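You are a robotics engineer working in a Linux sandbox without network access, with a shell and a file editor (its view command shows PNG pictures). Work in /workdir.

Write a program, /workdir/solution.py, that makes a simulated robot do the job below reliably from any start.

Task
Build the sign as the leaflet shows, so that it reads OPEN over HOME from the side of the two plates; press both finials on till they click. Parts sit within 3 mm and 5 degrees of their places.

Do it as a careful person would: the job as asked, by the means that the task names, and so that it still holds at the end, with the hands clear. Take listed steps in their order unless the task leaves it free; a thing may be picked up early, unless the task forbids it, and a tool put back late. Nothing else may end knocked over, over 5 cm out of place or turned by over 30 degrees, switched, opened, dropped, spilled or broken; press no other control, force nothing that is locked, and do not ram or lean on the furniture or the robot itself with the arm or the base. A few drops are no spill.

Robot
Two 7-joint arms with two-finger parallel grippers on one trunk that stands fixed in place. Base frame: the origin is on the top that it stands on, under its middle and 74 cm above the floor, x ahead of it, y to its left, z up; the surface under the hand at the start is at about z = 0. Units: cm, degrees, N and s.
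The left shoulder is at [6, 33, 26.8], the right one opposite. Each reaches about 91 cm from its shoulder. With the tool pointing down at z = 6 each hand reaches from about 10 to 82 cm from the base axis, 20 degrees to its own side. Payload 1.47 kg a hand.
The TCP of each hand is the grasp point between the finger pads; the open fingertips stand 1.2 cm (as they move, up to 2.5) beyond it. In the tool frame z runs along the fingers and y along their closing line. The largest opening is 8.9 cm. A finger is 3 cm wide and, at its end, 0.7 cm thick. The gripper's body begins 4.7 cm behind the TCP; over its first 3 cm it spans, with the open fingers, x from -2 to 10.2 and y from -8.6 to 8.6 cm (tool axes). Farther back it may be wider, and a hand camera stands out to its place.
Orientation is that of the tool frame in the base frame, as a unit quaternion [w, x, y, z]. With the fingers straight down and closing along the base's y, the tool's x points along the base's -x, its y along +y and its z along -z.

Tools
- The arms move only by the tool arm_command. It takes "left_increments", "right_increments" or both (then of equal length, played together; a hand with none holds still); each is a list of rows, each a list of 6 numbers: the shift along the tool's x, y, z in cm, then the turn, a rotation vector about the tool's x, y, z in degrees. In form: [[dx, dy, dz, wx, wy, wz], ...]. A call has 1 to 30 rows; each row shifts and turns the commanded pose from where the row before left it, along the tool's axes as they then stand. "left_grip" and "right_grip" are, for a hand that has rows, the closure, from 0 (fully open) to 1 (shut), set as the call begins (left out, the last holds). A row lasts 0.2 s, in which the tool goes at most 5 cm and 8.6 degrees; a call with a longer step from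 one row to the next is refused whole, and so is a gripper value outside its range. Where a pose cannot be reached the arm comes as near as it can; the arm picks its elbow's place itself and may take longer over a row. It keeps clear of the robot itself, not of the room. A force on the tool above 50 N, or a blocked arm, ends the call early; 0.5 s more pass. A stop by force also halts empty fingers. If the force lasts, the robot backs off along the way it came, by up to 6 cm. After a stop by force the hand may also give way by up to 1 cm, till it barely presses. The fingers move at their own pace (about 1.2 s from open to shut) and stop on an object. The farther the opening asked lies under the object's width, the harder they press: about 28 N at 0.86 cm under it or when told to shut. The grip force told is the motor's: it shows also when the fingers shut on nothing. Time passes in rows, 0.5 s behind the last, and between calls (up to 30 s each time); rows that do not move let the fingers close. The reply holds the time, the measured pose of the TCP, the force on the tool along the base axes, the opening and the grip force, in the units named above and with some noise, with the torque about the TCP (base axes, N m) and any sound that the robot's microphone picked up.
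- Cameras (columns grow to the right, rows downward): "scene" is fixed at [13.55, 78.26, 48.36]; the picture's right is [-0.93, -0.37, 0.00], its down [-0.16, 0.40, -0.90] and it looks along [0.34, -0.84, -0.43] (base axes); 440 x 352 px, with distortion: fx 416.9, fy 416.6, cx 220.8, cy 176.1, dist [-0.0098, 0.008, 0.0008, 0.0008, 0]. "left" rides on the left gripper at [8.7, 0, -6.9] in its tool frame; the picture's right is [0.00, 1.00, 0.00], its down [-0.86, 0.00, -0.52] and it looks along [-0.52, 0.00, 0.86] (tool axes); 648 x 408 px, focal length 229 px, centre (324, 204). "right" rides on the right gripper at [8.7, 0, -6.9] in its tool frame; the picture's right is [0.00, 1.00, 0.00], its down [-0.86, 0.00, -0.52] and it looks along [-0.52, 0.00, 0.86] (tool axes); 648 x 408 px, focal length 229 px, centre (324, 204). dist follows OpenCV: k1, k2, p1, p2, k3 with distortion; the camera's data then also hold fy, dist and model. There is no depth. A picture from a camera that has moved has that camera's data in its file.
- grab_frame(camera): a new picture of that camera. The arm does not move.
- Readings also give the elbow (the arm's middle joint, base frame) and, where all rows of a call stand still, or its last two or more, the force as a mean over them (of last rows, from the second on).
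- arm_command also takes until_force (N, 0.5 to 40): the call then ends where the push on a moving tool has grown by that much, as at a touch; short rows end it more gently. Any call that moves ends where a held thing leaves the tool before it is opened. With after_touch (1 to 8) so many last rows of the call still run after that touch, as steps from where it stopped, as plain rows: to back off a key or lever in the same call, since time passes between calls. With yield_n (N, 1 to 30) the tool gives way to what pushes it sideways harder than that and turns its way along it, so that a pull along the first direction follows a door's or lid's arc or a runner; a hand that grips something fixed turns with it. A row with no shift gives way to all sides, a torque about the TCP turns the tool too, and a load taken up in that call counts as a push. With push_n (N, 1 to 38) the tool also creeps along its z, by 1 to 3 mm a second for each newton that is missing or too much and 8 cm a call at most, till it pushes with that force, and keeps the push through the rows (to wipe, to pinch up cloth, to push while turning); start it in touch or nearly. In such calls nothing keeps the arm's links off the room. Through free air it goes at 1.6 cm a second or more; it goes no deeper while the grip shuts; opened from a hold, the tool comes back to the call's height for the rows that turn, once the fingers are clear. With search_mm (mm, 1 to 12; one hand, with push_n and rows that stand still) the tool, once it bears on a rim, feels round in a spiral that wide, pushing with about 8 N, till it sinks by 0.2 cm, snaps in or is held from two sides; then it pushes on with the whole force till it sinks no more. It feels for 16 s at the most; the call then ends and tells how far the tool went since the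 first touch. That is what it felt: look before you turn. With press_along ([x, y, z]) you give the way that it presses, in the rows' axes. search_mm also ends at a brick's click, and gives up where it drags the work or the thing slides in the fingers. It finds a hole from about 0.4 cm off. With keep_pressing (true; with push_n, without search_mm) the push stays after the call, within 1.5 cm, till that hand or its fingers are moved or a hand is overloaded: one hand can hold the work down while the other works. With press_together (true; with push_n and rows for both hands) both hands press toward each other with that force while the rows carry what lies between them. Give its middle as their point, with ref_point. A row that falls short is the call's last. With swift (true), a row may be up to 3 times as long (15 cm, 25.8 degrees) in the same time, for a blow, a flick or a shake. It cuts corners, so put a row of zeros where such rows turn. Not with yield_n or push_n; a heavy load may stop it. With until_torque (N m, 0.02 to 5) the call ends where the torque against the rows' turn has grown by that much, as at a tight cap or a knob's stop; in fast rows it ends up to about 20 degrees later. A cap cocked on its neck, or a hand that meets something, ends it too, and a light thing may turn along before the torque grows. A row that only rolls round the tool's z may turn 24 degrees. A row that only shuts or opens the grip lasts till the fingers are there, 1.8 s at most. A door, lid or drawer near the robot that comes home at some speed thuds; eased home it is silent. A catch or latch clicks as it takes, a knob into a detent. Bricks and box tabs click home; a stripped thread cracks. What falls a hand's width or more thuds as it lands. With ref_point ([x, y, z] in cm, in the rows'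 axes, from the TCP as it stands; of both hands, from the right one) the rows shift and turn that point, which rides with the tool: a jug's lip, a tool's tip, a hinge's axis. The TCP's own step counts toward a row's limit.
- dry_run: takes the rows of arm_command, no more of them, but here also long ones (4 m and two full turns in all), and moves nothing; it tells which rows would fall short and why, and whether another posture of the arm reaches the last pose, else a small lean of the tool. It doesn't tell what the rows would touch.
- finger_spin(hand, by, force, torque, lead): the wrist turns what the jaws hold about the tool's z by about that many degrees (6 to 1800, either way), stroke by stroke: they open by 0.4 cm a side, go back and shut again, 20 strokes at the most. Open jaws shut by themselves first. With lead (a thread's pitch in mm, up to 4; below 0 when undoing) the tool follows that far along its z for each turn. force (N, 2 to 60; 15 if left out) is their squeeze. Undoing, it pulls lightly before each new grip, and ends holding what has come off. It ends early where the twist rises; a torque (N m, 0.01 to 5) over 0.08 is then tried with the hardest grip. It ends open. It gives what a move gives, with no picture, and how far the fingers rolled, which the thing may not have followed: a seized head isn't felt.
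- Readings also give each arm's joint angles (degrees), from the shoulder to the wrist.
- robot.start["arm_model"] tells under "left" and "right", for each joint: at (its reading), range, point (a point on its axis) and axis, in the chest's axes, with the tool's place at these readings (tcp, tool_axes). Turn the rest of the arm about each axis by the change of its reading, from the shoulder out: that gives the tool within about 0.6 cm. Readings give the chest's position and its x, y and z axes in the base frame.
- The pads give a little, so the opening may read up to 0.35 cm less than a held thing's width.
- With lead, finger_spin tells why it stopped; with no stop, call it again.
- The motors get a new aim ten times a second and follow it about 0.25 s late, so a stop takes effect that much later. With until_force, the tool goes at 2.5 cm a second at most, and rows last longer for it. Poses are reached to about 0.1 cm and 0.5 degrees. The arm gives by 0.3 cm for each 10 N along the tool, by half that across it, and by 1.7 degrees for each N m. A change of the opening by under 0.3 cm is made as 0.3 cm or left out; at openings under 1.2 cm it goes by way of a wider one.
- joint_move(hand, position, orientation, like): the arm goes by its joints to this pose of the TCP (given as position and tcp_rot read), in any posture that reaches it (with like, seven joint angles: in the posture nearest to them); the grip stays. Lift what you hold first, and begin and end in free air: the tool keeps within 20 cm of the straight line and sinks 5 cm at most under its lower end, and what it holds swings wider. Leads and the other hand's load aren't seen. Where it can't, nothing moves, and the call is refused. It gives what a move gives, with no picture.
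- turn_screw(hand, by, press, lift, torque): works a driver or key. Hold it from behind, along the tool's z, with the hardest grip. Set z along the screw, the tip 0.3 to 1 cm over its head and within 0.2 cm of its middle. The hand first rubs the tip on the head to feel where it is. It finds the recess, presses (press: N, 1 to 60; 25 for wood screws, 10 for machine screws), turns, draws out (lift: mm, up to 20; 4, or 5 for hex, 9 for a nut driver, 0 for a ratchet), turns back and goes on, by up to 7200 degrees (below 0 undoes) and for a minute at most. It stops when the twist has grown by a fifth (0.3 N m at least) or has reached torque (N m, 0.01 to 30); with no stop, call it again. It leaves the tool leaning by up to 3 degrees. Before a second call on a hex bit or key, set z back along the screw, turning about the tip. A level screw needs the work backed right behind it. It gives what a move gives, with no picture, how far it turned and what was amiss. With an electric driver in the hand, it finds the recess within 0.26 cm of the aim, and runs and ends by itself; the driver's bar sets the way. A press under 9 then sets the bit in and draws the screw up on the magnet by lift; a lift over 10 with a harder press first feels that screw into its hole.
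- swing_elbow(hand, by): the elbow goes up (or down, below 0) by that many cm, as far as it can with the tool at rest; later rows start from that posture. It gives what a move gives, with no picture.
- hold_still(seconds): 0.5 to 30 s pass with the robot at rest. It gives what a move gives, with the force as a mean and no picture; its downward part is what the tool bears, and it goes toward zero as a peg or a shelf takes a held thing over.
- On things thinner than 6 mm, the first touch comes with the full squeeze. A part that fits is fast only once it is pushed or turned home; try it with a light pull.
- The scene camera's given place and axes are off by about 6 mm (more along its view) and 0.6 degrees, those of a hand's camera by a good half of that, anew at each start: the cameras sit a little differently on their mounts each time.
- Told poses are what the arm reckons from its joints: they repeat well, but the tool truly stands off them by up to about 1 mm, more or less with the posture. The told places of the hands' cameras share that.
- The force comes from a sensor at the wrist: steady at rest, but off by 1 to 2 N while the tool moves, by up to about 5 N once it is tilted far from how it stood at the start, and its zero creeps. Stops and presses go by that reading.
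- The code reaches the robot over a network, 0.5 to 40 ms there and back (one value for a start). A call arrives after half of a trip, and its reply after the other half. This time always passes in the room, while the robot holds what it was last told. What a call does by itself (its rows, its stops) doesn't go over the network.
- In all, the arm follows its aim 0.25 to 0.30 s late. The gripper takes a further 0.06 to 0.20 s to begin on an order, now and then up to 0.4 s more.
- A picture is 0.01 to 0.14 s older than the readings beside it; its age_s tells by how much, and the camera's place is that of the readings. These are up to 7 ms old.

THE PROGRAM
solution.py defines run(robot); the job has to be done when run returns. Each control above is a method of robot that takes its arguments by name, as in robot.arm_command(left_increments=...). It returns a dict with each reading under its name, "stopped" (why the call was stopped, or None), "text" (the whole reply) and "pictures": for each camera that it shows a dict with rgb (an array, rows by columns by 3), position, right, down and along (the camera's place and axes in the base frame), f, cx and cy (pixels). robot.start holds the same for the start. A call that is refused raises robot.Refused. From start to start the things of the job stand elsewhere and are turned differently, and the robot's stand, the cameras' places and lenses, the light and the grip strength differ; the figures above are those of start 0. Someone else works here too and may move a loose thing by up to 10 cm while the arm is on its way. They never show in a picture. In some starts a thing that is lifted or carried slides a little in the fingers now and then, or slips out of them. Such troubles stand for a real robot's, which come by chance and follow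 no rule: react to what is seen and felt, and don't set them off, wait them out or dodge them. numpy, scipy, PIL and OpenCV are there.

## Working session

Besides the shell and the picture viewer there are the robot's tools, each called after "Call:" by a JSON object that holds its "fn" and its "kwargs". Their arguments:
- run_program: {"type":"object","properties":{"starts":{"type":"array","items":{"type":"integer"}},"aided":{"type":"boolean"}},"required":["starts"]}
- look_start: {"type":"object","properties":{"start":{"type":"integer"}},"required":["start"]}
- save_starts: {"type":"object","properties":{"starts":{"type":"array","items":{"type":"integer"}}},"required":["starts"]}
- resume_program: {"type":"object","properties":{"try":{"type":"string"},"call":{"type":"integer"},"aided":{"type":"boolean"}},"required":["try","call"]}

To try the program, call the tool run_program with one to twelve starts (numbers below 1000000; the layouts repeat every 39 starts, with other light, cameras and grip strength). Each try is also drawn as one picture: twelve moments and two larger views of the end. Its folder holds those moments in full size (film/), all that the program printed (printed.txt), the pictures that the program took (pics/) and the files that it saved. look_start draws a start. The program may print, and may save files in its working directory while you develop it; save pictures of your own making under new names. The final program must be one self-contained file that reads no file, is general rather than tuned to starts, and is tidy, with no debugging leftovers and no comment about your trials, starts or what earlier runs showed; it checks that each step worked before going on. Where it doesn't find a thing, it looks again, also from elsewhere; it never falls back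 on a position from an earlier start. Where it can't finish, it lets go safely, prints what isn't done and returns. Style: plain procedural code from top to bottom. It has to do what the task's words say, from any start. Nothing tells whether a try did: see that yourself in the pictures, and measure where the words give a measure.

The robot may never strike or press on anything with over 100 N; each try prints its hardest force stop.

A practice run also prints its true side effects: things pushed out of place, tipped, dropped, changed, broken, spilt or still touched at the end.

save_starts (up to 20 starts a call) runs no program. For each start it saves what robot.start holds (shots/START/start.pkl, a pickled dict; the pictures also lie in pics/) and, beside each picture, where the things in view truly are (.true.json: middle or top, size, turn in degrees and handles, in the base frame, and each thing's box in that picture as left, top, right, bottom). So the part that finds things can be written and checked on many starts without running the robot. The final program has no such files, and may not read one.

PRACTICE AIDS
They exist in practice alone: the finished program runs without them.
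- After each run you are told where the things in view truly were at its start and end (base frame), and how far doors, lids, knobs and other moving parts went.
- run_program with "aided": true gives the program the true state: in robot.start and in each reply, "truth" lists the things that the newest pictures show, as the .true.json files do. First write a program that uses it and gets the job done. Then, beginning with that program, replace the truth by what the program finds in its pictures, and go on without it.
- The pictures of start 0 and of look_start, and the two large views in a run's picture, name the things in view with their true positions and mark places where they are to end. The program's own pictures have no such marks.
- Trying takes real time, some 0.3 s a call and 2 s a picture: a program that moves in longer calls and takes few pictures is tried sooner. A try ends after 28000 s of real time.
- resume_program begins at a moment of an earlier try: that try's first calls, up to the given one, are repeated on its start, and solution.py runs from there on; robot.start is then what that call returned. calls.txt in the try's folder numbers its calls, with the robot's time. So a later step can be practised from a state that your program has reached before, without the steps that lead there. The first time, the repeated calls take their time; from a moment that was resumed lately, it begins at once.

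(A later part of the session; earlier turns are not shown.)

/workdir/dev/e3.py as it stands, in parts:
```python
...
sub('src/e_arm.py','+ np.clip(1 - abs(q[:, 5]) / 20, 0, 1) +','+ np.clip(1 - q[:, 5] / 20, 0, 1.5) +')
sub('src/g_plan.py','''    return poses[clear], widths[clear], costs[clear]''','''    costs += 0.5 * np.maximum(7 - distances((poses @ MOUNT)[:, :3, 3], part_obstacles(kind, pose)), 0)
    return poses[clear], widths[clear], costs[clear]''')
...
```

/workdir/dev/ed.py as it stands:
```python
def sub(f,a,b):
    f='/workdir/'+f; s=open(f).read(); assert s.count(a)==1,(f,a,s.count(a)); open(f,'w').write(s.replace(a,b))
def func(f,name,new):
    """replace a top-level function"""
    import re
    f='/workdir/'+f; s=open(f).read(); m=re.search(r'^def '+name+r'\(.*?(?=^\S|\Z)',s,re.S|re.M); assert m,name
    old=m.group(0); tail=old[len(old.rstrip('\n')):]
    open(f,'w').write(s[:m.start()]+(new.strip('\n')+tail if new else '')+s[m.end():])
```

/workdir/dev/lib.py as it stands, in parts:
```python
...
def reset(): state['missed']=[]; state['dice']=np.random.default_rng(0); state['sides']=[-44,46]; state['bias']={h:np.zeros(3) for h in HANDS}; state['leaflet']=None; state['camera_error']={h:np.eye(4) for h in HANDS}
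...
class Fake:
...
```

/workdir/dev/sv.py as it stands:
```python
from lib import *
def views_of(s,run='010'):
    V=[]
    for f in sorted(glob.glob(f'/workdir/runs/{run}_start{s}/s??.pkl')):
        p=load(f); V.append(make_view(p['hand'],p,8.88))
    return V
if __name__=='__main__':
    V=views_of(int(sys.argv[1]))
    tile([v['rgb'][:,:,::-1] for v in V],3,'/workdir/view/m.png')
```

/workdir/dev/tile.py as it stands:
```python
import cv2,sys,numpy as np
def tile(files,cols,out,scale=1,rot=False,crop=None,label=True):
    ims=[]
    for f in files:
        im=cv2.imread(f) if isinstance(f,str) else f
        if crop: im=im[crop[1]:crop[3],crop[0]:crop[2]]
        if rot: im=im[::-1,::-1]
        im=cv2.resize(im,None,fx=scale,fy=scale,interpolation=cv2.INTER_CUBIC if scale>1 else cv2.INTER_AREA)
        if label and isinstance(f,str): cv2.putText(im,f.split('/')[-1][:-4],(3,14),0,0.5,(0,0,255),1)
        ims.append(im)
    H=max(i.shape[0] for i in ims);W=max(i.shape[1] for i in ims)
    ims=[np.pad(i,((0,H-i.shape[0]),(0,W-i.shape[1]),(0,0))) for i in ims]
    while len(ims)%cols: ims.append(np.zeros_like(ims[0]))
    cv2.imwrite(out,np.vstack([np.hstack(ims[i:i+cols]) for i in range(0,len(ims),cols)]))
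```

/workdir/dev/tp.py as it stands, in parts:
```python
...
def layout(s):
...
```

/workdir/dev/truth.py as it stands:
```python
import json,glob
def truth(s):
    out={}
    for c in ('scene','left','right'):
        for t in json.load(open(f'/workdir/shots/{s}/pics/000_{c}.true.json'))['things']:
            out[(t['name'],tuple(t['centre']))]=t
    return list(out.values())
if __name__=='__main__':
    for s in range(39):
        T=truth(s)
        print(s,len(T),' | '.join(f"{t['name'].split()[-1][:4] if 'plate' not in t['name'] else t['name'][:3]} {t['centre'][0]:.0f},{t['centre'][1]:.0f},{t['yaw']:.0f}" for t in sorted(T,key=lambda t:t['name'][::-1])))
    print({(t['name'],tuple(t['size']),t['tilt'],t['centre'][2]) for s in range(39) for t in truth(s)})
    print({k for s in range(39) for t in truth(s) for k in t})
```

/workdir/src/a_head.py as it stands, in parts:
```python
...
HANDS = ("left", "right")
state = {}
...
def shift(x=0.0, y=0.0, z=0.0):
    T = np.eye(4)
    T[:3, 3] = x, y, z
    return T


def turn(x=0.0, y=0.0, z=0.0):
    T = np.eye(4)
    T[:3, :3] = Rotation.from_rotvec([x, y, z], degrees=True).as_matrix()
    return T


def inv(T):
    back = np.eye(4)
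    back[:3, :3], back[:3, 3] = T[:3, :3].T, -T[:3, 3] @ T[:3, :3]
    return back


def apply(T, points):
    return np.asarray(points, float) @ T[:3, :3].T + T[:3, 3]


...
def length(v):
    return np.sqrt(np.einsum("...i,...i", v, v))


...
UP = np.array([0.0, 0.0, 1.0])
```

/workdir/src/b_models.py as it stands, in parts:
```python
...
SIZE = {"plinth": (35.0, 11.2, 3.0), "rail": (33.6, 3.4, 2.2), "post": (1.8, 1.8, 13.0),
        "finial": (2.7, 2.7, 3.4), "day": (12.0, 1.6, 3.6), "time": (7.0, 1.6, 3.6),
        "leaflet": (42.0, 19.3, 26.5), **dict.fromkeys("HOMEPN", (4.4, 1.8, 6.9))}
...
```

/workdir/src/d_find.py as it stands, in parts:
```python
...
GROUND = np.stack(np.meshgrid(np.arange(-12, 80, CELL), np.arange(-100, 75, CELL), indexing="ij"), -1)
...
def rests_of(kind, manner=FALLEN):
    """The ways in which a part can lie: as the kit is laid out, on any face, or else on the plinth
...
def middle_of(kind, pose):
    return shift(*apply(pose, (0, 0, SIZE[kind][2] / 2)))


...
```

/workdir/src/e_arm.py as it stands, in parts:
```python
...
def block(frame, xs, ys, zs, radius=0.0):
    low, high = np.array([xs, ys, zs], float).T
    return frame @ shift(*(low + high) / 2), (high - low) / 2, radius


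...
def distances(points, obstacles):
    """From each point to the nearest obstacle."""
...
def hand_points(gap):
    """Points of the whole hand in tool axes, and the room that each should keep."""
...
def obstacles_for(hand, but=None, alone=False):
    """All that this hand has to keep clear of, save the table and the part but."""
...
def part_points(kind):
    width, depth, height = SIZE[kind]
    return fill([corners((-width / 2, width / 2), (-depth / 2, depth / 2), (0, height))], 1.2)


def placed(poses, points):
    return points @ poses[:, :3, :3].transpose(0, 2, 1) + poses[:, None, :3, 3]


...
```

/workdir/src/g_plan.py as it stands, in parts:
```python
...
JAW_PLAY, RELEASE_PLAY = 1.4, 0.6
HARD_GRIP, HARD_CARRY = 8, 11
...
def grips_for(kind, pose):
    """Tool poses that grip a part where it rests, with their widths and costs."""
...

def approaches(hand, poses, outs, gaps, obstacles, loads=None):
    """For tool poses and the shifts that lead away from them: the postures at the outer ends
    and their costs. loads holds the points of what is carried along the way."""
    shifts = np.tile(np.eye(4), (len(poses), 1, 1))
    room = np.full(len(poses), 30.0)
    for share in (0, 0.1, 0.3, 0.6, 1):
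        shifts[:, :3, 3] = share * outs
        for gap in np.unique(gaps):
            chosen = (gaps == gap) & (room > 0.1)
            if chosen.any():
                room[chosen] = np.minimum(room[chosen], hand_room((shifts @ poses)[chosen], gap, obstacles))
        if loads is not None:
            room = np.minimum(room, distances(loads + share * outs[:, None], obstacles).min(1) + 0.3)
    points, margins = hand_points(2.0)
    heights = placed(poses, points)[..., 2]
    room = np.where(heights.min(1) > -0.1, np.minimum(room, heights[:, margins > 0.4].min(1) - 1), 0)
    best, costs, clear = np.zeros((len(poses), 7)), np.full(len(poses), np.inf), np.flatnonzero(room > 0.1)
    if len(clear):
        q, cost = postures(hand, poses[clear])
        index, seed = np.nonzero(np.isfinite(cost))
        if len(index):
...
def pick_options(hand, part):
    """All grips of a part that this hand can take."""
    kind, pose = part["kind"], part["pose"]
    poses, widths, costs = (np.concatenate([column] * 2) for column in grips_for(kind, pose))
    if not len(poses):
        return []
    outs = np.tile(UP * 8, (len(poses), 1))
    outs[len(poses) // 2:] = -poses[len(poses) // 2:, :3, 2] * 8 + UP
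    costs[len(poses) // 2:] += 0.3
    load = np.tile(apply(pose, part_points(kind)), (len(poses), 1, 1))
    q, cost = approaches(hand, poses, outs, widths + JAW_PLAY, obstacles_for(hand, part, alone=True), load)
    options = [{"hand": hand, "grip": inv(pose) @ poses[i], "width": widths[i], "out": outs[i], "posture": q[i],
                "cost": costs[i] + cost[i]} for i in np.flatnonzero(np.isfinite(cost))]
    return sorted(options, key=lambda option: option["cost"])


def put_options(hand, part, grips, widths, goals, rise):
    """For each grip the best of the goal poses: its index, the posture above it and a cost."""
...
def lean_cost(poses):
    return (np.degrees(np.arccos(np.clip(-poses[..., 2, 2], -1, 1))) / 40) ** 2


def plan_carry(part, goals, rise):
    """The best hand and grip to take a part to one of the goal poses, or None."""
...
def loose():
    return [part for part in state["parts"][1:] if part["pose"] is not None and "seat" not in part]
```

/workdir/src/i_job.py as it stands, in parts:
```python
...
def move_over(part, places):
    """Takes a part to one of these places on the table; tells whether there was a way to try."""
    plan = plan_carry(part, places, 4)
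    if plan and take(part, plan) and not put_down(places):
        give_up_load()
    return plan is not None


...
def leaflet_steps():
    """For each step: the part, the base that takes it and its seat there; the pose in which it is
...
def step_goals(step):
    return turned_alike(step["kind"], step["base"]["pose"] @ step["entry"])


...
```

```bash
cd /workdir && cat src/i_job.py; cat dev/hooks.py
```

```text
# ---------------------------------------------------------------- handling parts

def holding():
    load = state["load"]
    return abs(gap_of(load["hand"]) - load["width"]) < 0.6 and state["reading"][load["hand"] + "_grasp_force"] > 5


def take(part, plan):
    """Grips a part and lifts it; tells whether it is in the hand."""
    hand, spot = plan["hand"], middle_of(part["kind"], part["pose"])[:3, 3]
    if not go_to(hand, plan["posture"], plan["width"] + JAW_PLAY):
        return False
    for share in (0.45, 0, None):
        view = look(hand)
        gone = [each for each in loose() if (not still_there(each, view) if each is part else vanished(each, view))]
        if share is not None and not gone:
            goal = moved(part["pose"] @ plan["grip"], share * plan["out"])
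            glide(hand, goal, 1.2, **({} if share else {"until_force": 6}))
            if not near(tool(hand), goal, 0.7, 3):
                state["missed"].append((hand, plan["posture"]))
                gone = [part]
        if gone:
            withdraw(hand)
            find_again(gone, spot, AS_LAID)
            return False
    play(hand, [[0.0] * 6], 0)
    short = (inv(goal) @ tool(hand))[:3, 3] * (1, 0, 1)
    state["load"] = {"part": part, "kind": part["kind"], "hand": hand, "width": plan["width"], "origin": part["pose"],
                     "pose": inv(plan["grip"] @ shift(*short))}
    part["pose"] = None
    if holding() and glide(hand, moved(tool(hand), plan["out"]), 1.5) and holding():
        see_held(look(hand))
        return True
    give_up_load()
    return False


def bring(goals, rise):
    """Carries the held part to above one of the goal poses; gives the index of that pose, or None."""
    load = state["load"]
    for _ in range(2):
        (index,), (posture,), (cost,) = put_options(load["hand"], load["part"], inv(load["pose"])[None],
                                                    np.array([load["width"]]), goals, rise)
        if holding() and np.isfinite(cost) and travel(load["hand"], posture) and holding():
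            return index
    return None


def open_hand(pose):
    """Releases the held part, which is then at this pose."""
    load, state["load"] = state["load"], None
    set_gap(load["hand"], load["width"] + RELEASE_PLAY)
    load["part"]["pose"] = pose


def put_down(places):
    """Sets the held part down at one of these places; tells whether it did."""
    load = state["load"]
    hand, index = load["hand"], bring(places, 4)
    if index is None:
        return False
    see_held(look(hand))
    goal = places[index] @ inv(load["pose"])
    glide(hand, moved(goal, 0.7 * UP), 1.2)
    glide(hand, moved(goal, -0.4 * UP), 0.2, until_force=3)
    if not holding():
        return False
    open_hand(places[index])
    withdraw(hand)
    return True


def give_up_load():
    """Frees the hand: it sets its part down in the open, or where it was, or just below. A part
    that has left the hand in another way is looked for."""
    load = state["load"]
    hand = load["hand"]
    if holding() and put_down(np.r_[open_places(load["part"]), load["origin"][None]]):
        return
    if holding():
        glide(hand, moved(tool(hand), -tool(hand)[2, 3] * UP), 0.5, until_force=3)
    spot = tool(hand)[:3, 3]
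    open_hand(None)
    withdraw(hand)
    find_again([load["part"]], spot, FALLEN)


def move_over(part, places):
    """Takes a part to one of these places on the table; tells whether there was a way to try."""
    plan = plan_carry(part, places, 4)
    if plan and take(part, plan) and not put_down(places):
        give_up_load()
    return plan is not None


def clear_round(part):
    """Moves the nearest loose neighbour of a part away; tells whether there was a way to try."""
    points = apply(part["pose"], part_points(part["kind"]))
    gaps = [(distances(points, part_obstacles(each["kind"], each["pose"])).min(), each)
            for each in loose() if each is not part]
    return any(move_over(each, open_places(each)) for gap, each in sorted(gaps, key=lambda pair: pair[0]) if gap < 8)


# ---------------------------------------------------------------- seating parts

# A part may stop this far above its seat and drop the rest of the way. A plate goes in leaning, which
# keeps the hand off the rail.
LEEWAY, PLATE_LEAN = 0.7, 20


def base_in_sight(base, closely=True):
    """Takes a new picture: notes how the part is held, and gives the pose of its base or None."""
    load = state["load"]
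    view = look(load["hand"])
    if not holding():
        return None
    see_held(view, closely)
    return see_base(base, view, part_obstacles(load["kind"], view["tool"] @ load["pose"]))


def above(hand, goal):
    return tool(hand)[2, 3] - goal[2, 3]


def feel_in(step, entry):
    """Lowers the held part into its seat; tells whether it got there, or None if the seat doesn't show."""
    load, depth = state["load"], step["depth"]
    hand = load["hand"]
    for height in (1.3, 0.4, 0.12):
        shown = base_in_sight(step["base"], height > 1)
        if shown is None:
            return None
        goal = shown @ entry @ inv(load["pose"])
        glide(hand, moved(goal, (depth + height) * UP), 0.5, until_force=5)
    glide(hand, moved(goal, -0.4 * UP), 0.2, until_force=5)
    if load["kind"] != "finial" and note_touch(above(hand, goal) - depth):
        return False
    if holding() and above(hand, goal) > LEEWAY:
        play(hand, [[0.0] * 6] * 2, push_n=8, search_mm=3, press_along=(-tool(hand)[2, :3]).tolist())
    return holding() and above(hand, goal) < LEEWAY


def note_touch(early):
    """A slide along the line of sight hardly shows in a picture, but the held part then meets a rim
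    this much early or late. Tells whether its place in the hand was corrected for that."""
    load = state["load"]
    pose = tool(load["hand"])
    sight = unit(apply(load["pose"], (0, 0, FOOT)) - MOUNT[:3, 3])
    slid = 0.2 < abs(early) < 0.8 and sight @ pose[2, :3] < -0.45
    if slid:
        load["pose"] = moved(load["pose"], -early * sight / (sight @ pose[2, :3]))
    return slid


def feel_into_groove(step, entry):
    """Lowers one end of the held plate into its slot, slides it up to the end of the slot and lowers
    the other end. Tells whether it got there, or None if the slot doesn't show."""
    load = state["load"]
    hand, end = load["hand"], shift(SIZE[load["kind"]][0] / 2)
    level = inv(step["entry"]) @ entry
    rolled = end @ turn(y=np.degrees(0.4 / end[0, 3])) @ inv(end) @ level
    for height in (1.8, 1.0):
        shown = base_in_sight(step["base"], height > 1)
        if shown is None:
            return None
        place, grip = shown @ step["entry"], inv(load["pose"])
        glide(hand, moved(place @ shift(-0.45) @ rolled @ grip, height * UP), 0.5)
    start = moved(place @ shift(-0.45) @ rolled @ grip, 0.1 * UP)
    if not glide(hand, start, 0.2, until_force=4):
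        return False
    glide(hand, moved(start, 0.8 * place[:3, 0]), 0.05, until_force=3)
    along = shift((tool(hand) - start)[:3, 3] @ place[:3, 0] - 0.45)
    glide(hand, moved(place @ along @ level @ grip, 0.1 * UP), 0.1, until_force=4)
    wedged = shown @ shift(0, -0.18, -0.12) @ step["entry"] @ along @ turn(x=-4) @ level @ grip
    glide(hand, moved(wedged, -0.1 * UP), 0.05, until_force=6)
    return holding() and above(hand, wedged) < 0.2


def feel_onto_pins(step, entry):
    """Lowers the held rail onto the posts. It hides them, so they are seen from both sides beforehand.
    Sliding would only drag the loose posts along, so it is lifted between tries. Tells whether it
    got there, or None if the posts don't show."""
    load, plinth, depth = state["load"], step["base"], step["depth"]
    hand, start, sights = load["hand"], tool(load["hand"]), []
    for side in (1, -1):
        aside = moved(start, side * 7 * plinth["pose"][:3, 1])
        if hand_room(aside[None], gap_of(hand), obstacles_for(hand))[0] > 1 and glide(hand, aside, 2.0):
            sights.append(base_in_sight(plinth))
    sights = [pose for pose in sights if pose is not None]
    glide(hand, start, 2.0)
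    if not sights:
        return None
    seat = halfway(sights[0], sights[-1]) @ entry
    misses = [shift(x, y) for x, y in [(0, 0)] + arc(0, 0, 0.2, 0.2)[::6]] + [turn(z=0.6), turn(z=-0.6)]
    for miss in misses + [shift(x, y) for x, y in arc(0, 0, 0.35, 0.35)[::3]]:
        if not holding():
            break
        see_held(look(hand))
        goal = seat @ miss @ inv(load["pose"])
        glide(hand, moved(goal, (depth + 0.4) * UP), 0.5)
        moment = np.array(state["reading"][hand + "_moment"])
        if (glide(hand, moved(goal, (depth - 0.6) * UP), 0.2, until_force=3)
                and abs((state["reading"][hand + "_moment"] - moment) @ seat[:3, 1]) < 0.15):
            glide(hand, moved(goal, -0.4 * UP), 0.2, until_force=8)
            if above(hand, goal) < LEEWAY:
                return holding()
        glide(hand, moved(tool(hand), (depth + 0.9 - above(hand, goal)) * UP), 0.5)
    return False


def tip_upright(hand, part, plinth):
    """Pushes a plate that leans in its slot upright with the front finger, so that it drops in. The
    hand leans further as it does so, which keeps it off the rail."""
    tips = shift(*apply(tool(hand), (0, 0, fingertip(gap_of(hand)))))
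    axes = tips @ turn(z=heading(plinth[:3, 0]))
    front = apply(inv(plinth), tips[:3, 3])[1] - gap_of(hand) / 2 * np.cos(np.radians(PLATE_LEAN + 7))
    glide(hand, axes @ shift(0, PLATE_Y - 0.9 - front, -0.1) @ turn(x=11) @ inv(axes) @ tool(hand), 0.1, until_force=4)


def press(part, force):
    """Presses on the top of a part with the shut fingers."""
    top = np.array([0, 0, SIZE[part["kind"]][2]])
    ways_down = np.array([turn(z=yaw) @ turn(y=lean) @ DOWN @ shift(z=-fingertip(0))
                          for yaw in range(0, 360, 30) for lean in (0, 15)])
    poses, options = shift(*apply(part["pose"], top)) @ ways_down, []
    for hand in HANDS:
        q, cost = approaches(hand, poses, np.tile(UP * 4, (len(poses), 1)), np.zeros(len(poses)),
                             obstacles_for(hand, part, alone=True))
        cost += 10 * lean_cost(poses) + 0.4 * parked(hand)
        options.append((cost.min(), hand, q[cost.argmin()], ways_down[cost.argmin()]))
    cost, hand, posture, way = min(options, key=lambda option: option[0])
    if np.isfinite(cost) and go_to(hand, posture, 0):
        see_base(part["base"], look(hand), [])
        goal = shift(*apply(part["pose"], top)) @ way
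        glide(hand, moved(goal, 1.7 * UP), 1.0)
        glide(hand, moved(goal, -1.5 * UP), 0.15, until_force=force)
        glide(hand, moved(goal, 5 * UP), 1.0)


def insert(step):
    """Puts the held part into its seat and lets go; gives that seat, or None if it is still in the hand."""
    load, base = state["load"], step["base"]
    hand, kind = load["hand"], load["kind"]
    for _ in range(3):
        index = bring(step_goals(step), step["depth"] + 2.5)
        if index is None:
            return None
        entry, seat = (turned_alike(kind, step[name])[index] for name in ("entry", "seat"))
        entered = (feel_onto_pins if kind == "rail" else feel_into_groove if kind in PLATE_X else feel_in)(step, entry)
        if entered:
            if kind == "finial":
                glide(hand, moved(tool(hand), -UP), 0.1, until_force=25)
            open_hand(base["pose"] @ seat)
            if kind in PLATE_X:
                tip_upright(hand, load["part"], base["pose"])
            withdraw(hand)
            return seat
        if not holding():
            return None
        glide(hand, moved(tool(hand), UP * (10 if entered is None else 2.5)), 1.0)
        if entered is None and not find_sign([look(hand)]):
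            return None
    return None


def confirm(part, base, seat, hand):
    """Looks at a part that was just put in, if need be from other sides. Notes it as seated if it
    is, and else finds out where it is."""
    kind = part["kind"]
    views = [] if kind in GLYPHS else [look(hand)]
    for azimuth in (60, 120, None):
        if views and sits(part, base, seat, views[-1]):
            part.update(base=base, seat=seat, pose=base["pose"] @ seat)
            state["seated"].append(part)
            return True
        if azimuth:
            views += visit([viewpoint(middle_of(kind, part["pose"])[:3, 3], heading(base["pose"][:3, 0]) + azimuth,
                                      12, 15, (0, -25, 25))])
    cover = cover_for(part)
    poses = [refine(kind, moved(part["pose"], height * UP), views, ANYHOW, reaches=(8, 6, 4, 3, 2, 2), cover=cover)
             for height in (0, 0.8, 1.6)]
    part["pose"] = max(poses, key=lambda pose: match(kind, pose, views, cover))
    if match(kind, part["pose"], views, cover)[1] < LEAST_MATCH[COLOUR[kind]]:
        find_again([part], part["pose"][:3, 3], FALLEN)
    return False


# ---------------------------------------------------------------- the job

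def leaflet_steps():
    """For each step: the part, the base that takes it and its seat there; the pose in which it is
    let go and how deep it has gone in by then."""
    plinth, rail = state["parts"][:2]
    row = shift(0, ROW_Y, SIZE["plinth"][2] - SLOT_DEPTH)
    top = shift(z=SIZE["rail"][2])
    pin = SIZE["post"][2] - SHOULDER
    steps = [(kind, plinth, row @ shift(x), SLOT_DEPTH) for kind, x in zip("HOME", LETTER_X)]
    steps += [("post", plinth, row @ shift(x), SLOT_DEPTH) for x in POST_X]
    steps += [("rail", plinth, row @ shift(z=SHOULDER), pin)]
    steps += [("finial", rail, top @ shift(x), pin - top[2, 3]) for x in POST_X]
    steps += [(kind, rail, top @ shift(x, 0, -SLOT_DEPTH), SLOT_DEPTH) for kind, x in zip("OPEN", LETTER_X)]
    steps = [{"kind": kind, "base": base, "seat": seat, "entry": seat, "depth": depth} for kind, base, seat, depth in steps]
    return steps + [{"kind": kind, "base": plinth, "seat": shift(x, PLATE_Y, row[2, 3]), "depth": 0.5,
                     "entry": shift(x, PLATE_Y + 0.25, 2.77) @ turn(x=PLATE_LEAN)} for kind, x in PLATE_X.items()]


def step_goals(step):
    return turned_alike(step["kind"], step["base"]["pose"] @ step["entry"])


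def attempt(step):
    """Makes one move towards a step of the leaflet: gives the part if that seated it, False if
    there is more to try, and None if nothing can be done."""
    kind, goals, rise = step["kind"], step_goals(step), step["depth"] + 2.5
    if not any(part["kind"] == kind for part in loose()):
        return False if lost() and look_all_over([], FALLEN) else None
    shut_in = shut_in_by(kind, step["base"]["pose"] @ step["seat"])
    parts = [part for part in shut_in if part["kind"] == kind] or [part for part in loose() if part["kind"] == kind]
    plan, part = min(((plan_carry(part, goals, rise), part) for part in parts),
                     key=lambda pair: pair[0]["cost"] if pair[0] else np.inf)
    if any(move_over(each, open_places(each)) or clear_round(each) for each in shut_in if each is not part):
        return False
    if (plan is None or plan["cost"] > HARD_CARRY and not part.get("stopped_over")):
        part["stopped_over"] = True
        if move_over(part, stopovers(part, goals, rise)):
            return False
    if plan is None:
        return False if clear_round(part) else None
    if not take(part, plan):
        return False
    seat = insert(step)
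    if seat is None:
        give_up_load()
        return False
    return confirm(part, step["base"], seat, plan["hand"]) and part


def build(step):
    """Does one step of the leaflet; tells whether it is done."""
    clicks = state["clicks"]
    for _ in range(10):
        part = attempt(step)
        if part is not False:
            break
    if part and step["kind"] == "finial":
        for force in (30, 40):
            if state["clicks"] == clicks:
                press(part, force)
        return state["clicks"] > clicks
    return bool(part)


def run(robot):
    kinds = ["plinth", "rail", "day", "time", "post", "post", "finial", "finial", *"HOMEOPEN"]
    state.update(robot=robot, reading=robot.start, arm_model=robot.start["arm_model"],
                 chest=np.array(robot.start["chest position"]), leaflet=None, sides=(-44, 46),
                 parts=[{"kind": kind, "pose": None} for kind in kinds], seated=[], load=None, missed=[], clicks=0,
                 dice=np.random.default_rng(0), aimed=dict.fromkeys(HANDS, np.eye(4)),
                 camera_error=dict.fromkeys(HANDS, np.eye(4)), bias=dict.fromkeys(HANDS, np.zeros(3)))
    steps = leaflet_steps()
    if survey():
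        while steps and build(steps[0]):
            steps.pop(0)
        for hand in sorted(HANDS, key=parked):
            park(hand)
    print("Not done: " + ", ".join(step["kind"] for step in steps) if steps else "The sign is built.")


# ================================================================ DEV HOOKS
import pickle, time, os, traceback
np.set_printoptions(legacy="1.25", precision=2, suppress=True, linewidth=220)
_log = open("log.txt", "w")
_n = [0]; _calls = []
def L(*a):
    print(_n[0], f"t{state['reading']['clock']:.0f} c{time.process_time():.0f}", *a, file=_log, flush=True)
def _f(T): return f"{T[:3,3]}{rotvec(T).round(1)}"
class _R:
    def __init__(s, r): s._r = r; s.start = r.start; s.Refused = r.Refused
    def __getattr__(s, k):
        f = getattr(s._r, k)
        def g(**a):
            try: r = f(**a)
            except s.Refused as e:
                L("REFUSED", k, e); raise
            _n[0] += 1
            if k != "dry_run": _calls.append((k, a, {x: y for x, y in r.items() if x not in ("pictures", "text", "truth")}, {c: {x: y for x, y in p.items() if x != "rgb"} for c, p in r.get("pictures", {}).items()}))
            if k == "dry_run": return r
            if "truth" in r: state["truth"] = r["truth"]
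            if k != "grab_frame":
                h = a.get("hand") or ("left" if "left_increments" in a else "right")
                extra = [x for x in r["text"].split("\n") if any(w in x.lower() for w in ("sound", "click", "thud", "felt", "search", "slid", "heard"))]
                keys = {x: y for x, y in r.items() if x not in s.start and x not in ("pictures", "text", "truth", "stopped") and "mean force" not in x and "joints allow" not in x}
                if r["stopped"] or extra or keys or "until_force" in a or "push_n" in a:
                    L("   ", k, h[0], {x: y for x, y in a.items() if "incr" not in x and x not in ("position", "orientation", "like", "hand")}, "stop:", r["stopped"] and r["stopped"][11:90], r[h + "_position"], "F", r[h + "_contact_force"], *(["M", r[h + "_moment"]] if state["load"] and state["load"]["kind"] == "rail" else []), "gap", r[h + "_finger_gap"], extra, keys)
                open("texts.txt", "a").write(f"#{_n[0]} {k}\n{r['text']}\n")
            return r
        return g
def _wrap(name, show):
    f = globals()[name]
    def g(*a, **k):
        r = f(*a, **k)
        try:
            m = show(r, *a, **k)
            if m is not None: L(name, m)
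        except Exception: L(name, "LOGERR", traceback.format_exc()[-300:])
        return r
    globals()[name] = g
def _snap(name):
    pickle.dump({k: v for k, v in state.items() if k not in ("robot", "truth")} | {"reading": {k: v for k, v in state["reading"].items() if k not in ("pictures", "truth")}}, open(name, "wb"))
os.makedirs("snap", exist_ok=True)
def _near(p):
    T = state.get("truth")
    if not T: return ""
    t = min(T, key=lambda t: length(np.array(t["centre"]) - p))
    return f"truth {t['name'][-8:]} d{np.array(t['centre']) - p} yaw {t['yaw']} tilt {t['tilt']}"
_wrap("look", lambda r, hand: _snap(f"snap/look{_n[0]:04d}.pkl"))
_wrap("find_plinth", lambda r, v: (r, state["parts"][0]["pose"] is not None and _f(state["parts"][0]["pose"])))
_wrap("calibrate", lambda r, v: _f(state["parts"][0]["pose"]) + " ".join(_f(state["camera_error"][h]) for h in HANDS))
_wrap("locate", lambda r, parts, views, rests: f"{len(views)}v m{rests} " + " ".join(p["kind"] + (" MISSING" if p["pose"] is None else f"{p['pose'][:3,3].round(1)}{rotvec(p['pose']).round(0) if rests else ''}{p['excess'] + LEAST_MATCH[COLOUR[p['kind']]]:.2f}/{p['lead']:.0f}") for p in parts))
_wrap("plan_carry", lambda r, part, goals, rise: part["kind"] + (" none" if r is None else f" {r['hand']} cost {r['cost']:.1f} grip {_f(r['grip'])} out {r['out']}"))
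_wrap("trace", lambda r, hand, q: f"{hand} {q} -> {joints(hand)}")
_wrap("stopovers", lambda r, *a: len(r))
_wrap("travel", lambda r, hand, q: None if r else f"FAILED {hand} {joints(hand)} -> {q}")
_wrap("still_there", lambda r, part, view: f"{r} {part['kind']} {refit(part, view)[1] * LEAST_MATCH[COLOUR[part['kind']]]:.2f} {part['pose'][:3,3]} " + _near(middle_of(part["kind"], part["pose"])[:3, 3]))
_wrap("vanished", lambda r, part, view: None if not r else f"{part['kind']} {refit(part, view)[1]:.2f} {part['pose'][:3,3]} " + _near(middle_of(part["kind"], part["pose"])[:3, 3]))
_see_held = see_held
def see_held(view, *a):
    ld = state["load"]; old = ld["pose"]; _see_held(view, *a); r = ld["pose"]
    L("see_held", f"{crosswise_share(ld and view, ld['kind'], view['tool'] @ r):.2f} moved {(r[:3,3] - old[:3,3])}{rotvec(r @ inv(old)).round(1)} " + ("" if near(r, old, 0.25, 2.5) else "SLID ") + _near(middle_of(ld['kind'], view['tool'] @ r)[:3, 3]))
_wrap("see_sign", lambda r, view, cover: f"{state['dbg'][0] / (state['dbg'][1] + 1e-6):.2f} of {state['dbg'][1]:.0f} " + ("NONE" if r is None else _f(inv(state["parts"][0]["pose"]) @ r @ state["parts"][0]["pose"])))
_wrap("sits", lambda r, part, base, seat, view: f"{r} {part['kind']} " + (f"{state['dbg'][0]:.2f} {_f(state['dbg'][1])} " if np.ndim(state['dbg'][1]) else "") + _near(middle_of(part["kind"], base["pose"] @ seat)[:3, 3]))
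#_wrap("aim", lambda r, base, entry, *a: None if r is None else f"miss {tool(state['load']['hand'])[:3,3] - r[:3,3]} {rotvec(tool(state['load']['hand']) @ inv(r))}")
_wrap("above", lambda r, hand, goal: f"{tool(hand)[:3,3] - goal[:3,3]}")
for _name in ("take", "move_over", "clear_round", "confirm", "press"): _wrap(_name, lambda r, part, *a: f"{part['kind']} {r}")
for _name in ("put_down", "feel_in", "feel_onto_pins", "feel_into_groove", "note_touch", "give_up_load", "find_sign"): _wrap(_name, lambda r, *a: f"{r}")
_wrap("shut_in_by", lambda r, *a: [p["kind"] for p in r] or None)
_wrap("holding", lambda r: None if r else f"LOST {state['load']['kind']} gap {gap_of(state['load']['hand'])} at {tool(state['load']['hand'])[:3,3]}")
_wrap("find_again", lambda r, parts, near, fallen: f"{[p['kind'] for p in parts]} {r} near {near} fallen {fallen}")
_build = build
_step = [0]
def build(step):
    _step[0] += 1
    if _step[0] < FIRST: return True
    if _step[0] > LAST: return False
    _snap(f"snap/step{_step[0]:02d}.pkl"); L("=== STEP", _step[0], step["kind"])
    return _build(step)
_run = run
FIRST, LAST, RESUME, FIX = 1, 99, None, False
def run(robot):
    global leaflet_steps, survey
    if RESUME:
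        _steps = leaflet_steps
        def leaflet_steps():
            if _n[0] == 0:
                old = pickle.loads(RESUME); _n[0] = RESUME_CALL
                state.update({k: v for k, v in old.items() if k != "reading"})
            return _steps()
        survey = lambda: True
    try: _run(_R(robot))
    except Exception: print(traceback.format_exc()[-900:])
    L("END"); _snap("snap/end.pkl"); pickle.dump(_calls, open("calls.pkl", "wb"))
```

View /workdir/start0/pics/000_scene.png

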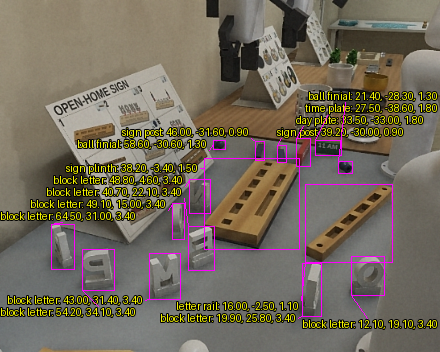

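```bash
cd /workdir && ls runs | tail -20; cat dev/ed.py dev/lib.py dev/rp.py dev/t36.py dev/t20.py; cat dev/extra.py
```

```text
020_start55
020_start56
020_start57
020_start58
020_start59
021_start55
022_start54
023_start57
024_start59
025_start58
026_start60
026_start61
026_start62
026_start63
026_start64
026_start65
026_start66
026_start67
027_start67
028_start67
def sub(f,a,b):
    f='/workdir/'+f; s=open(f).read(); assert s.count(a)==1,(f,a,s.count(a)); open(f,'w').write(s.replace(a,b))
def func(f,name,new):
    """replace a top-level function"""
    import re
    f='/workdir/'+f; s=open(f).read(); m=re.search(r'^def '+name+r'\(.*?(?=^\S|\Z)',s,re.S|re.M); assert m,name
    old=m.group(0); tail=old[len(old.rstrip('\n')):]
    open(f,'w').write(s[:m.start()]+(new.strip('\n')+tail if new else '')+s[m.end():])
import glob,pickle,sys,json,time
sys.path.insert(0,'/workdir/dev')
for f in sorted(glob.glob('/workdir/src/*.py')): exec(compile(open(f).read(),f,'exec'),globals())
from tile import tile
np.set_printoptions(legacy="1.25",precision=3,suppress=True,linewidth=200)
def load(f): return pickle.load(open(f,'rb'))
def reset(): state['missed']=[]; state['dice']=np.random.default_rng(0); state['sides']=[-44,46]; state['bias']={h:np.zeros(3) for h in HANDS}; state['leaflet']=None; state['camera_error']={h:np.eye(4) for h in HANDS}
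reset()
def pview(f,hand):
    p=load(f); return make_view(hand,p,p['read'][hand+'_finger_gap'] if 'read' in p else 8.88)
def draw(view,items,scale=2,crop=None,mask=False,half=60):
    im=cv2.resize(np.ascontiguousarray(view['rgb'][:,:,::-1]),None,fx=scale,fy=scale,interpolation=cv2.INTER_CUBIC)
    if mask: im[cv2.resize(view['free'],None,fx=scale,fy=scale,interpolation=0)==0,2]=120
    for kind,T in items:
        P,D=outline(kind,apply(inv(T),camera_of(view)[:3,3])); px,d=project(view,apply(T,P))
        for u in px[(d>3)&(abs(px).max(1)<2000)]: cv2.circle(im,tuple(np.int32(np.round((u+.5)*scale-.5))),0 if scale<3 else 1,(0,0,255) if kind!='day' else (0,255,255),-1)
    if crop is not None:
        c=np.int32(project(view,np.array(crop))[0]*scale); im=np.pad(im,((600,600),(600,600),(0,0))); c=np.clip(c,0,[648*scale,408*scale])+600; h=half*scale
        im=im[c[1]-h:c[1]+h,c[0]-h:c[0]+h]
    return im
class Fake:
    class Refused(Exception): pass
    def __init__(s,n): s.start=load(f'/workdir/shots/{n}/start.pkl'); s.r=dict(s.start); s.n=0; s.t=0; s.r['truth']=[]
    def joint_move(s,hand,position,orientation,like):
        s.r=dict(s.r); s.t+=1+abs(np.array(like)-s.r[hand+'_joint angles']).max()/45; s.r[hand+'_joint angles']=like; s.r[hand+'_position']=position; s.r[hand+'_tcp_rot']=orientation; s.n+=1; return s.r
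    def grab_frame(s,camera): return s.start
from tp import *
def replay(run,n):
    """state and view at look n of a run"""
    d=f'/workdir/runs/{run}'; state.update(load(f'{d}/snap/look{n:04d}.pkl'))
    f=sorted(glob.glob(f'{d}/pics/*.json'),key=lambda f:int(f.split('/')[-1].split('_')[0]))[-len(looks(run)):][looks(run).index(n)]; hand=f.split('_')[-1][:-5]; p=json.load(open(f)); p['rgb']=cv2.imread(f[:-4]+'png')[:,:,::-1].copy()
    return make_view(hand,p,gap_of(hand))
def looks(run): return sorted(int(f[-8:-4]) for f in glob.glob(f'/workdir/runs/{run}/snap/look*.pkl'))
def start_views(run):
    out=[]
    for h in HANDS:
        f=f'/workdir/runs/{run}/pics/000_{h}.json'; p=json.load(open(f)); p['rgb']=cv2.imread(f[:-4]+'png')[:,:,::-1].copy(); out.append(make_view(h,p,8.88))
    return out
from rp import *
ims=[]
for a in sys.argv[1:]:
    R,n=a.split(':'); n=int(n)
    v=replay(R,n); items=[(p['kind'],p['pose']) for p in state['parts'] if p['pose'] is not None]
    if state.get('load'): items.append((state['load']['kind'],v['tool']@state['load']['pose']))
    im=draw(v,items,1).copy(); cv2.putText(im,a,(5,20),0,.6,(0,0,255),2); ims.append(im)
tile(ims,2,'/workdir/view/m.png')
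from tp import *
S=list(map(int,sys.argv[1:])) or range(39)
LF=load('leaflets.pkl')
o=[]
def take(part,plan):
    if not go_to(plan['hand'],plan['posture'],plan['width']+JAW_PLAY): o.append('[NOWAY 0'); return False
    set_gap(plan['hand'],plan['width'])
    state['load']={'part':part,'kind':part['kind'],'hand':plan['hand'],'width':plan['width'],'pose':inv(plan['grip']),'origin':part['pose']}; part['pose']=None
    o.append(f"{part['kind'][:2]}{plan['hand'][0]}{plan['cost']:.0f}"); return True
def set_gap(h,g): state['reading']=state['robot'].r=dict(state['robot'].r,**{h+'_finger_gap':g})
def holding(): return True
def put_down(places):
    i=bring(places,4) or 0; state['load']['part']['pose']=places[i]; state['load']=None; o[-1]='['+o[-1]+f" {places[i][:2,3].round()}]"; return True
def insert(step):
    i=bring(step_goals(step),step['depth']+2.5)
    if i is None: o.append('[NOBRING 0'); i=0
    s=turned_alike(step['kind'],step['seat'])[i]; state['load']['part']['pose']=step['base']['pose']@s; state['load']=None; state['clicks']+=1; return s
def confirm(part,base,seat,hand): part.update(base=base,seat=seat); state['seated'].append(part); return True
_travel=travel
def travel(h,q):
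    a=joints(h); r=_travel(h,q)
    if not r:
        room=room_at(h,np.array([a,q]),obstacles_for(h)+[TABLE]); print('  travel',h,a.round(),q.round(),chain(h,np.array([a,q]))[2][:,:3,3].round(),'room',room[[0,-1]],state['load'] and state['load']['kind'],flush=True)
        pickle.dump({k:v for k,v in state.items() if k!='robot'}|{'hq':(h,q)},open(f'/tmp/fail{s}_{len(state["missed"])}.pkl','wb'))
        if len(state['missed'])>2: raise StopIteration
    return r
def withdraw(h):
    q,_=converge(h,moved(chain(h,joints(h))[2][0],UP*5),joints(h)); state['reading']=state['robot'].r=dict(state['robot'].r,**{h+'_joint angles':q[0]})
_route=route
def route(h,q,ref):
    t=time.process_time(); r=_route(h,q,ref); T.append(time.process_time()-t)
    if r is not None:
        P=np.r_[[joints(h)],r]; ob=obstacles_for(h)+[TABLE]; R.append(sum(risk(h,a,b,ob) for a,b in zip(P,P[1:])))
    return r
T=[];R=[]
import lib; lib.__dict__.update({k:globals()[k] for k in 'route withdraw travel take set_gap holding put_down insert confirm'.split()})
for s in S:
    reset(); L,_=layout(s); st=load(f'/workdir/shots/{s}/start.pkl'); t=time.time(); o.clear()
    state.update(arm_model=st['arm_model'],chest=np.array([0,0,26.8]),reading=st,load=None,leaflet=LF[s],seated=[],clicks=0,robot=Fake(s),aimed={})
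    state['parts']=sorted([{'kind':k,'pose':T} for k,T in L if k!='leaflet'],key=lambda p:{'plinth':0,'rail':1}.get(p['kind'],2))
    ys=[middle_of(p['kind'],p['pose'])[1,3]-LF[s][1,3] for p in state['parts']]; state['sides']=[min(-44,min(ys)-7),max(46,max(ys)+5)]
    for step in leaflet_steps():
        try:
            if any(p['kind']==step['kind'] for p in loose()) and not build(step): o.append('FAIL '+step['kind']); break
        except StopIteration: break
    print(s,round(time.time()-t),f'route {sum(T):.0f}/{max(T):.0f} risk {np.sort(R)[-3:].round()} moves {state["robot"].n} {state["robot"].t:.0f}s',T.clear() or R.clear() or '',' '.join(x for i,x in enumerate(o) if '[' in x or 'FAIL' in x or int(x[-2:].lstrip('lr'))>8),flush=True)
```

```bash
cd /workdir && cp -r src src_bak5 && cat > dev/e7.py <<'EOF'
from ed import *
G='src/g_plan.py'; J='src/i_job.py'
sub(G,'''    room = np.full(len(poses), 30.0)
    for share in''','''    room = np.full(len(poses), 30.0)
    sunk = 0 if loads is None else np.minimum(distances(loads, obstacles).min(1), 0)
    for share in''')
sub(G,"distances(loads + share * outs[:, None], obstacles).min(1) + 0.3)","distances(loads + share * outs[:, None], obstacles).min(1) - sunk + 0.3)")
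sub(G,'''    costs[len(poses) // 2:] += 0.3
    load = np.tile(apply(pose, part_points(kind)), (len(poses), 1, 1))
''','''    load = np.tile(apply(pose, part_points(kind)), (len(poses), 1, 1))
    costs[len(poses) // 2:] += 0.3 if load[..., 2].min() < 1 else 6
''')
func(G,'open_places','''
def open_places(part, rest=None):
    """Poses in which a part can be put down in the open, away from the sign: as it was laid out,
    unless another way to rest is given."""
    plinth, rest = state["parts"][0]["pose"], rests_of(part["kind"])[0] if rest is None else rest
    cells = np.dstack([GROUND, np.full(GROUND.shape[:2], 1.5)])[::4, ::4].reshape(-1, 3)
    offsets = cells - state["leaflet"][:3, 3]
    cells = cells[(cells[:, 0] > 14) & (offsets[:, 0] < -4) & (offsets[:, 1] > -28) & (offsets[:, 1] < 40)]
    room = distances(cells, obstacles_for("left", part, alone=True)) - max(SIZE[part["kind"]]) / 2
    room = np.minimum(room, distances(cells, [block(plinth, (-17.5, 17.5), (-5.6, 40), (0, 3))]) - 4)
    worth, places = np.minimum(room, 6) - length(cells - plinth[:3, 3]) / 30, []
    while len(places) < 8 * 12 and room[worth.argmax()] > 0.5 and np.isfinite(worth.max()):
        cell = cells[worth.argmax()]
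        places += [shift(*cell[:2]) @ turn(z=yaw) @ rest for yaw in range(0, 360, 30)]
        worth[length(cells - cell) < 9] = -np.inf
    return np.array(places).reshape(-1, 4, 4)
''')
func(G,'stopovers','''
def stopovers(part, rest, goals, rise):
    """The places at which a part best rests like this on its way to one of the goal poses, and the
    cost of carrying it on from there."""
    places = open_places(part, rest)
    grips, widths, costs = grips_for(part["kind"], rest)
    if not (len(places) and len(grips) and len(goals)):
        return places[:0], np.inf
    grips, onward = inv(rest) @ grips, np.full(len(places), np.inf)
    costs = costs + lean_cost(goals[0] @ grips) + np.where(stands_clear(goals[0] @ grips, widths), 0, np.inf)
    likely = np.argsort(costs)[:14]
    for hand in HANDS:
        totals = costs[likely] + put_options(hand, part, grips[likely], widths[likely], goals, rise)[2]
        for total, i in sorted(zip(totals, likely))[:2]:
            if np.isfinite(total):
                _, picks = approaches(hand, places @ grips[i], np.tile(UP * 8, (len(places), 1)),
                                      np.full(len(places), widths[i] + JAW_PLAY), obstacles_for(hand, part, alone=True))
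                onward = np.minimum(onward, total + picks)
    best = np.argsort(onward)[:24]
    return places[best[onward[best] < onward.min() + 3]], onward.min()


def best_stopovers(part, goals, rise):
    """Where to put a part down for a new grip: as it was laid out, or first on another face."""
    usual, *others = rests_of(part["kind"])
    places = stopovers(part, usual, goals, rise)[0]
    choices = [(carry_cost(part, places), places)]
    if choices[0][0] > 2 * HARD_CARRY:
        for rest in others:
            between, onward = stopovers(part, rest, places, 4)
            choices.append((carry_cost(part, between) + onward, between))
    return min(choices, key=lambda choice: choice[0])[1]


def carry_cost(part, places):
    plan = plan_carry(part, places, 4)
    return plan["cost"] if plan else np.inf
''')
sub(G,'''def approaches(''','''def stands_clear(poses, gaps):
    """Whether the hand keeps off the table in these poses."""
    clear = np.zeros(len(poses), bool)
    for gap in np.unique(gaps):
        points, margins = hand_points(round(gap, 1))
        heights = placed(poses[gaps == gap], points)[..., 2]
        clear[gaps == gap] = (heights - np.where(margins > 0.4, 1.1, -0.1)).min(1) > 0
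    return clear


def approaches(''')
EOF
grep -n "hand_points(2.0)" -A3 src/g_plan.py
```

```text
61:    points, margins = hand_points(2.0)
62-    heights = placed(poses, points)[..., 2]
63-    room = np.where(heights.min(1) > -0.1, np.minimum(room, heights[:, margins > 0.4].min(1) - 1), 0)
64-    best, costs, clear = np.zeros((len(poses), 7)), np.full(len(poses), np.inf), np.flatnonzero(room > 0.1)
```

```bash
cd /workdir && python3 - <<'EOF'
s=open('dev/e7.py').read()
i=s.index("sub(G,'''def approaches(")
s=s[:i].replace("np.where(stands_clear(goals[0] @ grips, widths), 0, np.inf)","np.where(table_room(goals[0] @ grips) > 0.1, 0, np.inf)")+'''
sub(G,"def approaches(",\'\'\'def table_room(poses):
    """The room between the hand's body and the table, or 0 where a finger would touch."""
    points, margins = hand_points(2.0)
    heights = placed(poses, points)[..., 2]
    return np.where(heights.min(1) > -0.1, heights[:, margins > 0.4].min(1) - 1, 0)


def approaches(\'\'\')
sub(G,"""    points, margins = hand_points(2.0)
    heights = placed(poses, points)[..., 2]
    room = np.where(heights.min(1) > -0.1, np.minimum(room, heights[:, margins > 0.4].min(1) - 1), 0)
""","")
sub(G,"    room = np.full(len(poses), 30.0)\\n","    room = table_room(poses)\\n")
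sub(J,"move_over(part, stopovers(part, goals, rise))","move_over(part, best_stopovers(part, goals, rise))")
'''
open('dev/e7.py','w').write(s)
EOF
cd dev && python3 e7.py && cat tp.py && cat > t45.py <<'EOF'
# plan recoveries offline: a part lies in each rest at random places, with the sign built up to its step
from tp import *
import lib
LF=load('leaflets.pkl'); rng=np.random.default_rng(int(sys.argv[1]))
for trial in range(int(sys.argv[2])):
    s=int(rng.integers(39)); reset(); L,_=layout(s); st=load(f'/workdir/shots/{s}/start.pkl'); t=time.time()
    state.update(arm_model=st['arm_model'],chest=np.array([0,0,26.8]),reading=st,load=None,leaflet=LF[s],seated=[],clicks=0,robot=Fake(s),aimed={})
    state['parts']=sorted([{'kind':k,'pose':T} for k,T in L if k!='leaflet'],key=lambda p:{'plinth':0,'rail':1}.get(p['kind'],2))
    ys=[middle_of(p['kind'],p['pose'])[1,3]-LF[s][1,3] for p in state['parts']]; state['sides']=[min(-44,min(ys)-7),max(46,max(ys)+5)]
    steps=leaflet_steps(); k=int(rng.choice(eval(sys.argv[3]))); r=int(rng.choice(eval(sys.argv[4])))
    try:
        for step in steps[:k]:
            p=next(p for p in loose() if p['kind']==step['kind']); p.update(base=step['base'],seat=step['seat'],pose=step['base']['pose']@step['seat']); state['seated'].append(p)
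        step=steps[k]; p=next(p for p in loose() if p['kind']==step['kind'])
    except StopIteration: continue
    c=p['pose'][:3,3]
    for _ in range(50):
        p['pose']=shift(*(c[:2]+rng.normal(size=2)*4))@turn(z=rng.uniform(0,360))@rests_of(p['kind'])[r]
        if distances(apply(p['pose'],part_points(p['kind'])),obstacles_for('left',p,alone=True)).min()>0.2: break
    o=f"{s} {p['kind']} rest{r} {p['pose'][:2,3].round()}"
    goals,rise=step_goals(step),step['depth']+2.5
    for i in range(4):
        plan=plan_carry(p,goals,rise)
        o+=f" | direct {plan and round(plan['cost'],1)}"
        if plan and (plan['cost']<HARD_CARRY or i): break
        pl=best_stopovers(p,goals,rise); plan=plan_carry(p,pl,4)
        if not plan: o+=' NOWAY'; break
        (j,),_,_=put_options(plan['hand'],p,plan['grip'][None],np.array([plan['width']]),pl,4)
        lean=[round(np.degrees(np.arccos(-(T@plan['grip'])[2,2]))) for T in (p['pose'],pl[j])]
        p['pose']=pl[j]; o+=f" via up={pl[j][2,:3].round()} w{plan['width']} {plan['hand'][0]}{plan['cost']:.1f} lean{lean}"
    print(o,f'{time.time()-t:.0f}s',flush=True)
EOF
export OMP_NUM_THREADS=1 OPENBLAS_NUM_THREADS=1
(python3 t45.py 1 14 "[0,1,2,3,9,10,11,12]" "[1,2,1,2,3,4,5]" > /tmp/a.txt 2>&1 &) ; python3 t45.py 2 12 "[13,14]" "[1,2,1,2,3,5]"; sleep 5; cat /tmp/a.txt
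```

```text
from lib import *
from truth import truth
from sv import views_of
def lying(c,yaw,back,tilt=90):
    return shift(*c)@turn(z=yaw)@turn(y=-tilt)@shift(z=-back)@turn(z=180)
def pose_of(t,letter=None):
    n=t['name'];c=t['centre'];flat=shift(c[0],c[1],0)@turn(z=t['yaw'])
    if n=='sign plinth': return 'plinth',flat
    if n=='letter rail': return 'rail',flat
    if n=='day plate': return 'day',flat
    if n=='time plate': return 'time',flat
    if n=='sign post': return 'post',lying(c,t['yaw'],6.5)
    if n=='ball finial': return 'finial',lying([c[0],c[1],1.32],t['yaw'],1.7,85)
    if n=='sign leaflet': return 'leaflet',flat@shift(y=-9.65)
    if n=='block letter': return letter,flat
def layout(s):
    s%=39
    lists=[json.load(open(f'/workdir/shots/{s}/pics/000_{c}.true.json'))['things'] for c in ('scene','left','right')]
    lists+=[load(f) for f in glob.glob(f'/workdir/runs/010_start{s}/truth*.pkl')]
    L=[[t for t in l if t['name']=='block letter'] for l in lists]
    best=max(L,key=len); seen={}
    for l in lists:
        for t in l: seen[(t['name'],tuple(t['centre']))]=t
    extra=[t for t in seen.values() if t['name']=='block letter' and t['centre'] not in [b['centre'] for b in best]]
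    out=[pose_of(t) for t in seen.values() if t['name']!='block letter' and pose_of(t)]
    letters=best+extra; names='HOMEOPEN'
    if s==7: letters=best[:2]+extra+best[2:] if False else letters
    return out+[pose_of(t,k) for t,k in zip(letters,names)],len(best)
if __name__=='__main__':
    print([(s,len(layout(s)[0]),layout(s)[1]) for s in range(39) if layout(s)[1]!=8 or len(layout(s)[0])!=16])
32 day rest1 [ 29. -34.] | direct None via up=[1. 0. 0.] w3.6 r4.5 lean[30, 60] | direct None via up=[0. 0. 1.] w1.6 l3.7 lean[60, 30] | direct 1.6 61s
11 time rest2 [ 31. -34.] | direct None via up=[-1.  0.  0.] w3.6 r7.4 lean[45, 45] | direct None via up=[0. 0. 1.] w1.6 l4.4 lean[60, 30] | direct 2.1 64s
29 day rest3 [ 55. -37.] | direct None via up=[-1.  0.  0.] w3.6 r1.0 lean[0, 0] | direct None via up=[0. 0. 1.] w1.6 r3.9 lean[60, 30] | direct 1.4 53s
26 time rest3 [ 28. -39.] | direct None via up=[0. 0. 1.] w1.6 l21.9 lean[60, 30] | direct 1.6 18s
22 time rest3 [ 41. -64.] | direct None via up=[-1.  0.  0.] w1.6 r0.0 lean[0, 0] | direct None via up=[0. 0. 1.] w1.6 l4.2 lean[60, 30] | direct 3.1 60s
34 day rest1 [ 64. -33.] | direct None via up=[1. 0. 0.] w3.6 r8.5 lean[30, 60] | direct None via up=[0. 0. 1.] w1.6 r3.7 lean[60, 30] | direct 1.6 65s
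19 time rest2 [  9. -44.] | direct None via up=[-1.  0.  0.] w3.6 l24.7 lean[60, 30] | direct None via up=[0. 0. 1.] w1.6 l4.3 lean[60, 30] | direct 6.1 71s
25 day rest5 [ 49. -52.] | direct None via up=[-1.  0.  0.] w1.6 r3.7 lean[45, 45] | direct None via up=[0. 0. 1.] w1.6 l3.7 lean[60, 30] | direct 1.6 66s
2 time rest1 [25. -9.] | direct None via up=[1. 0. 0.] w3.6 l5.1 lean[30, 60] | direct None via up=[0. 0. 1.] w1.6 l4.6 lean[60, 30] | direct 1.6 77s
Still running in the background as job /tmp/bash_jobs.1000/d2c76ca585a6 (pid 7938).
```

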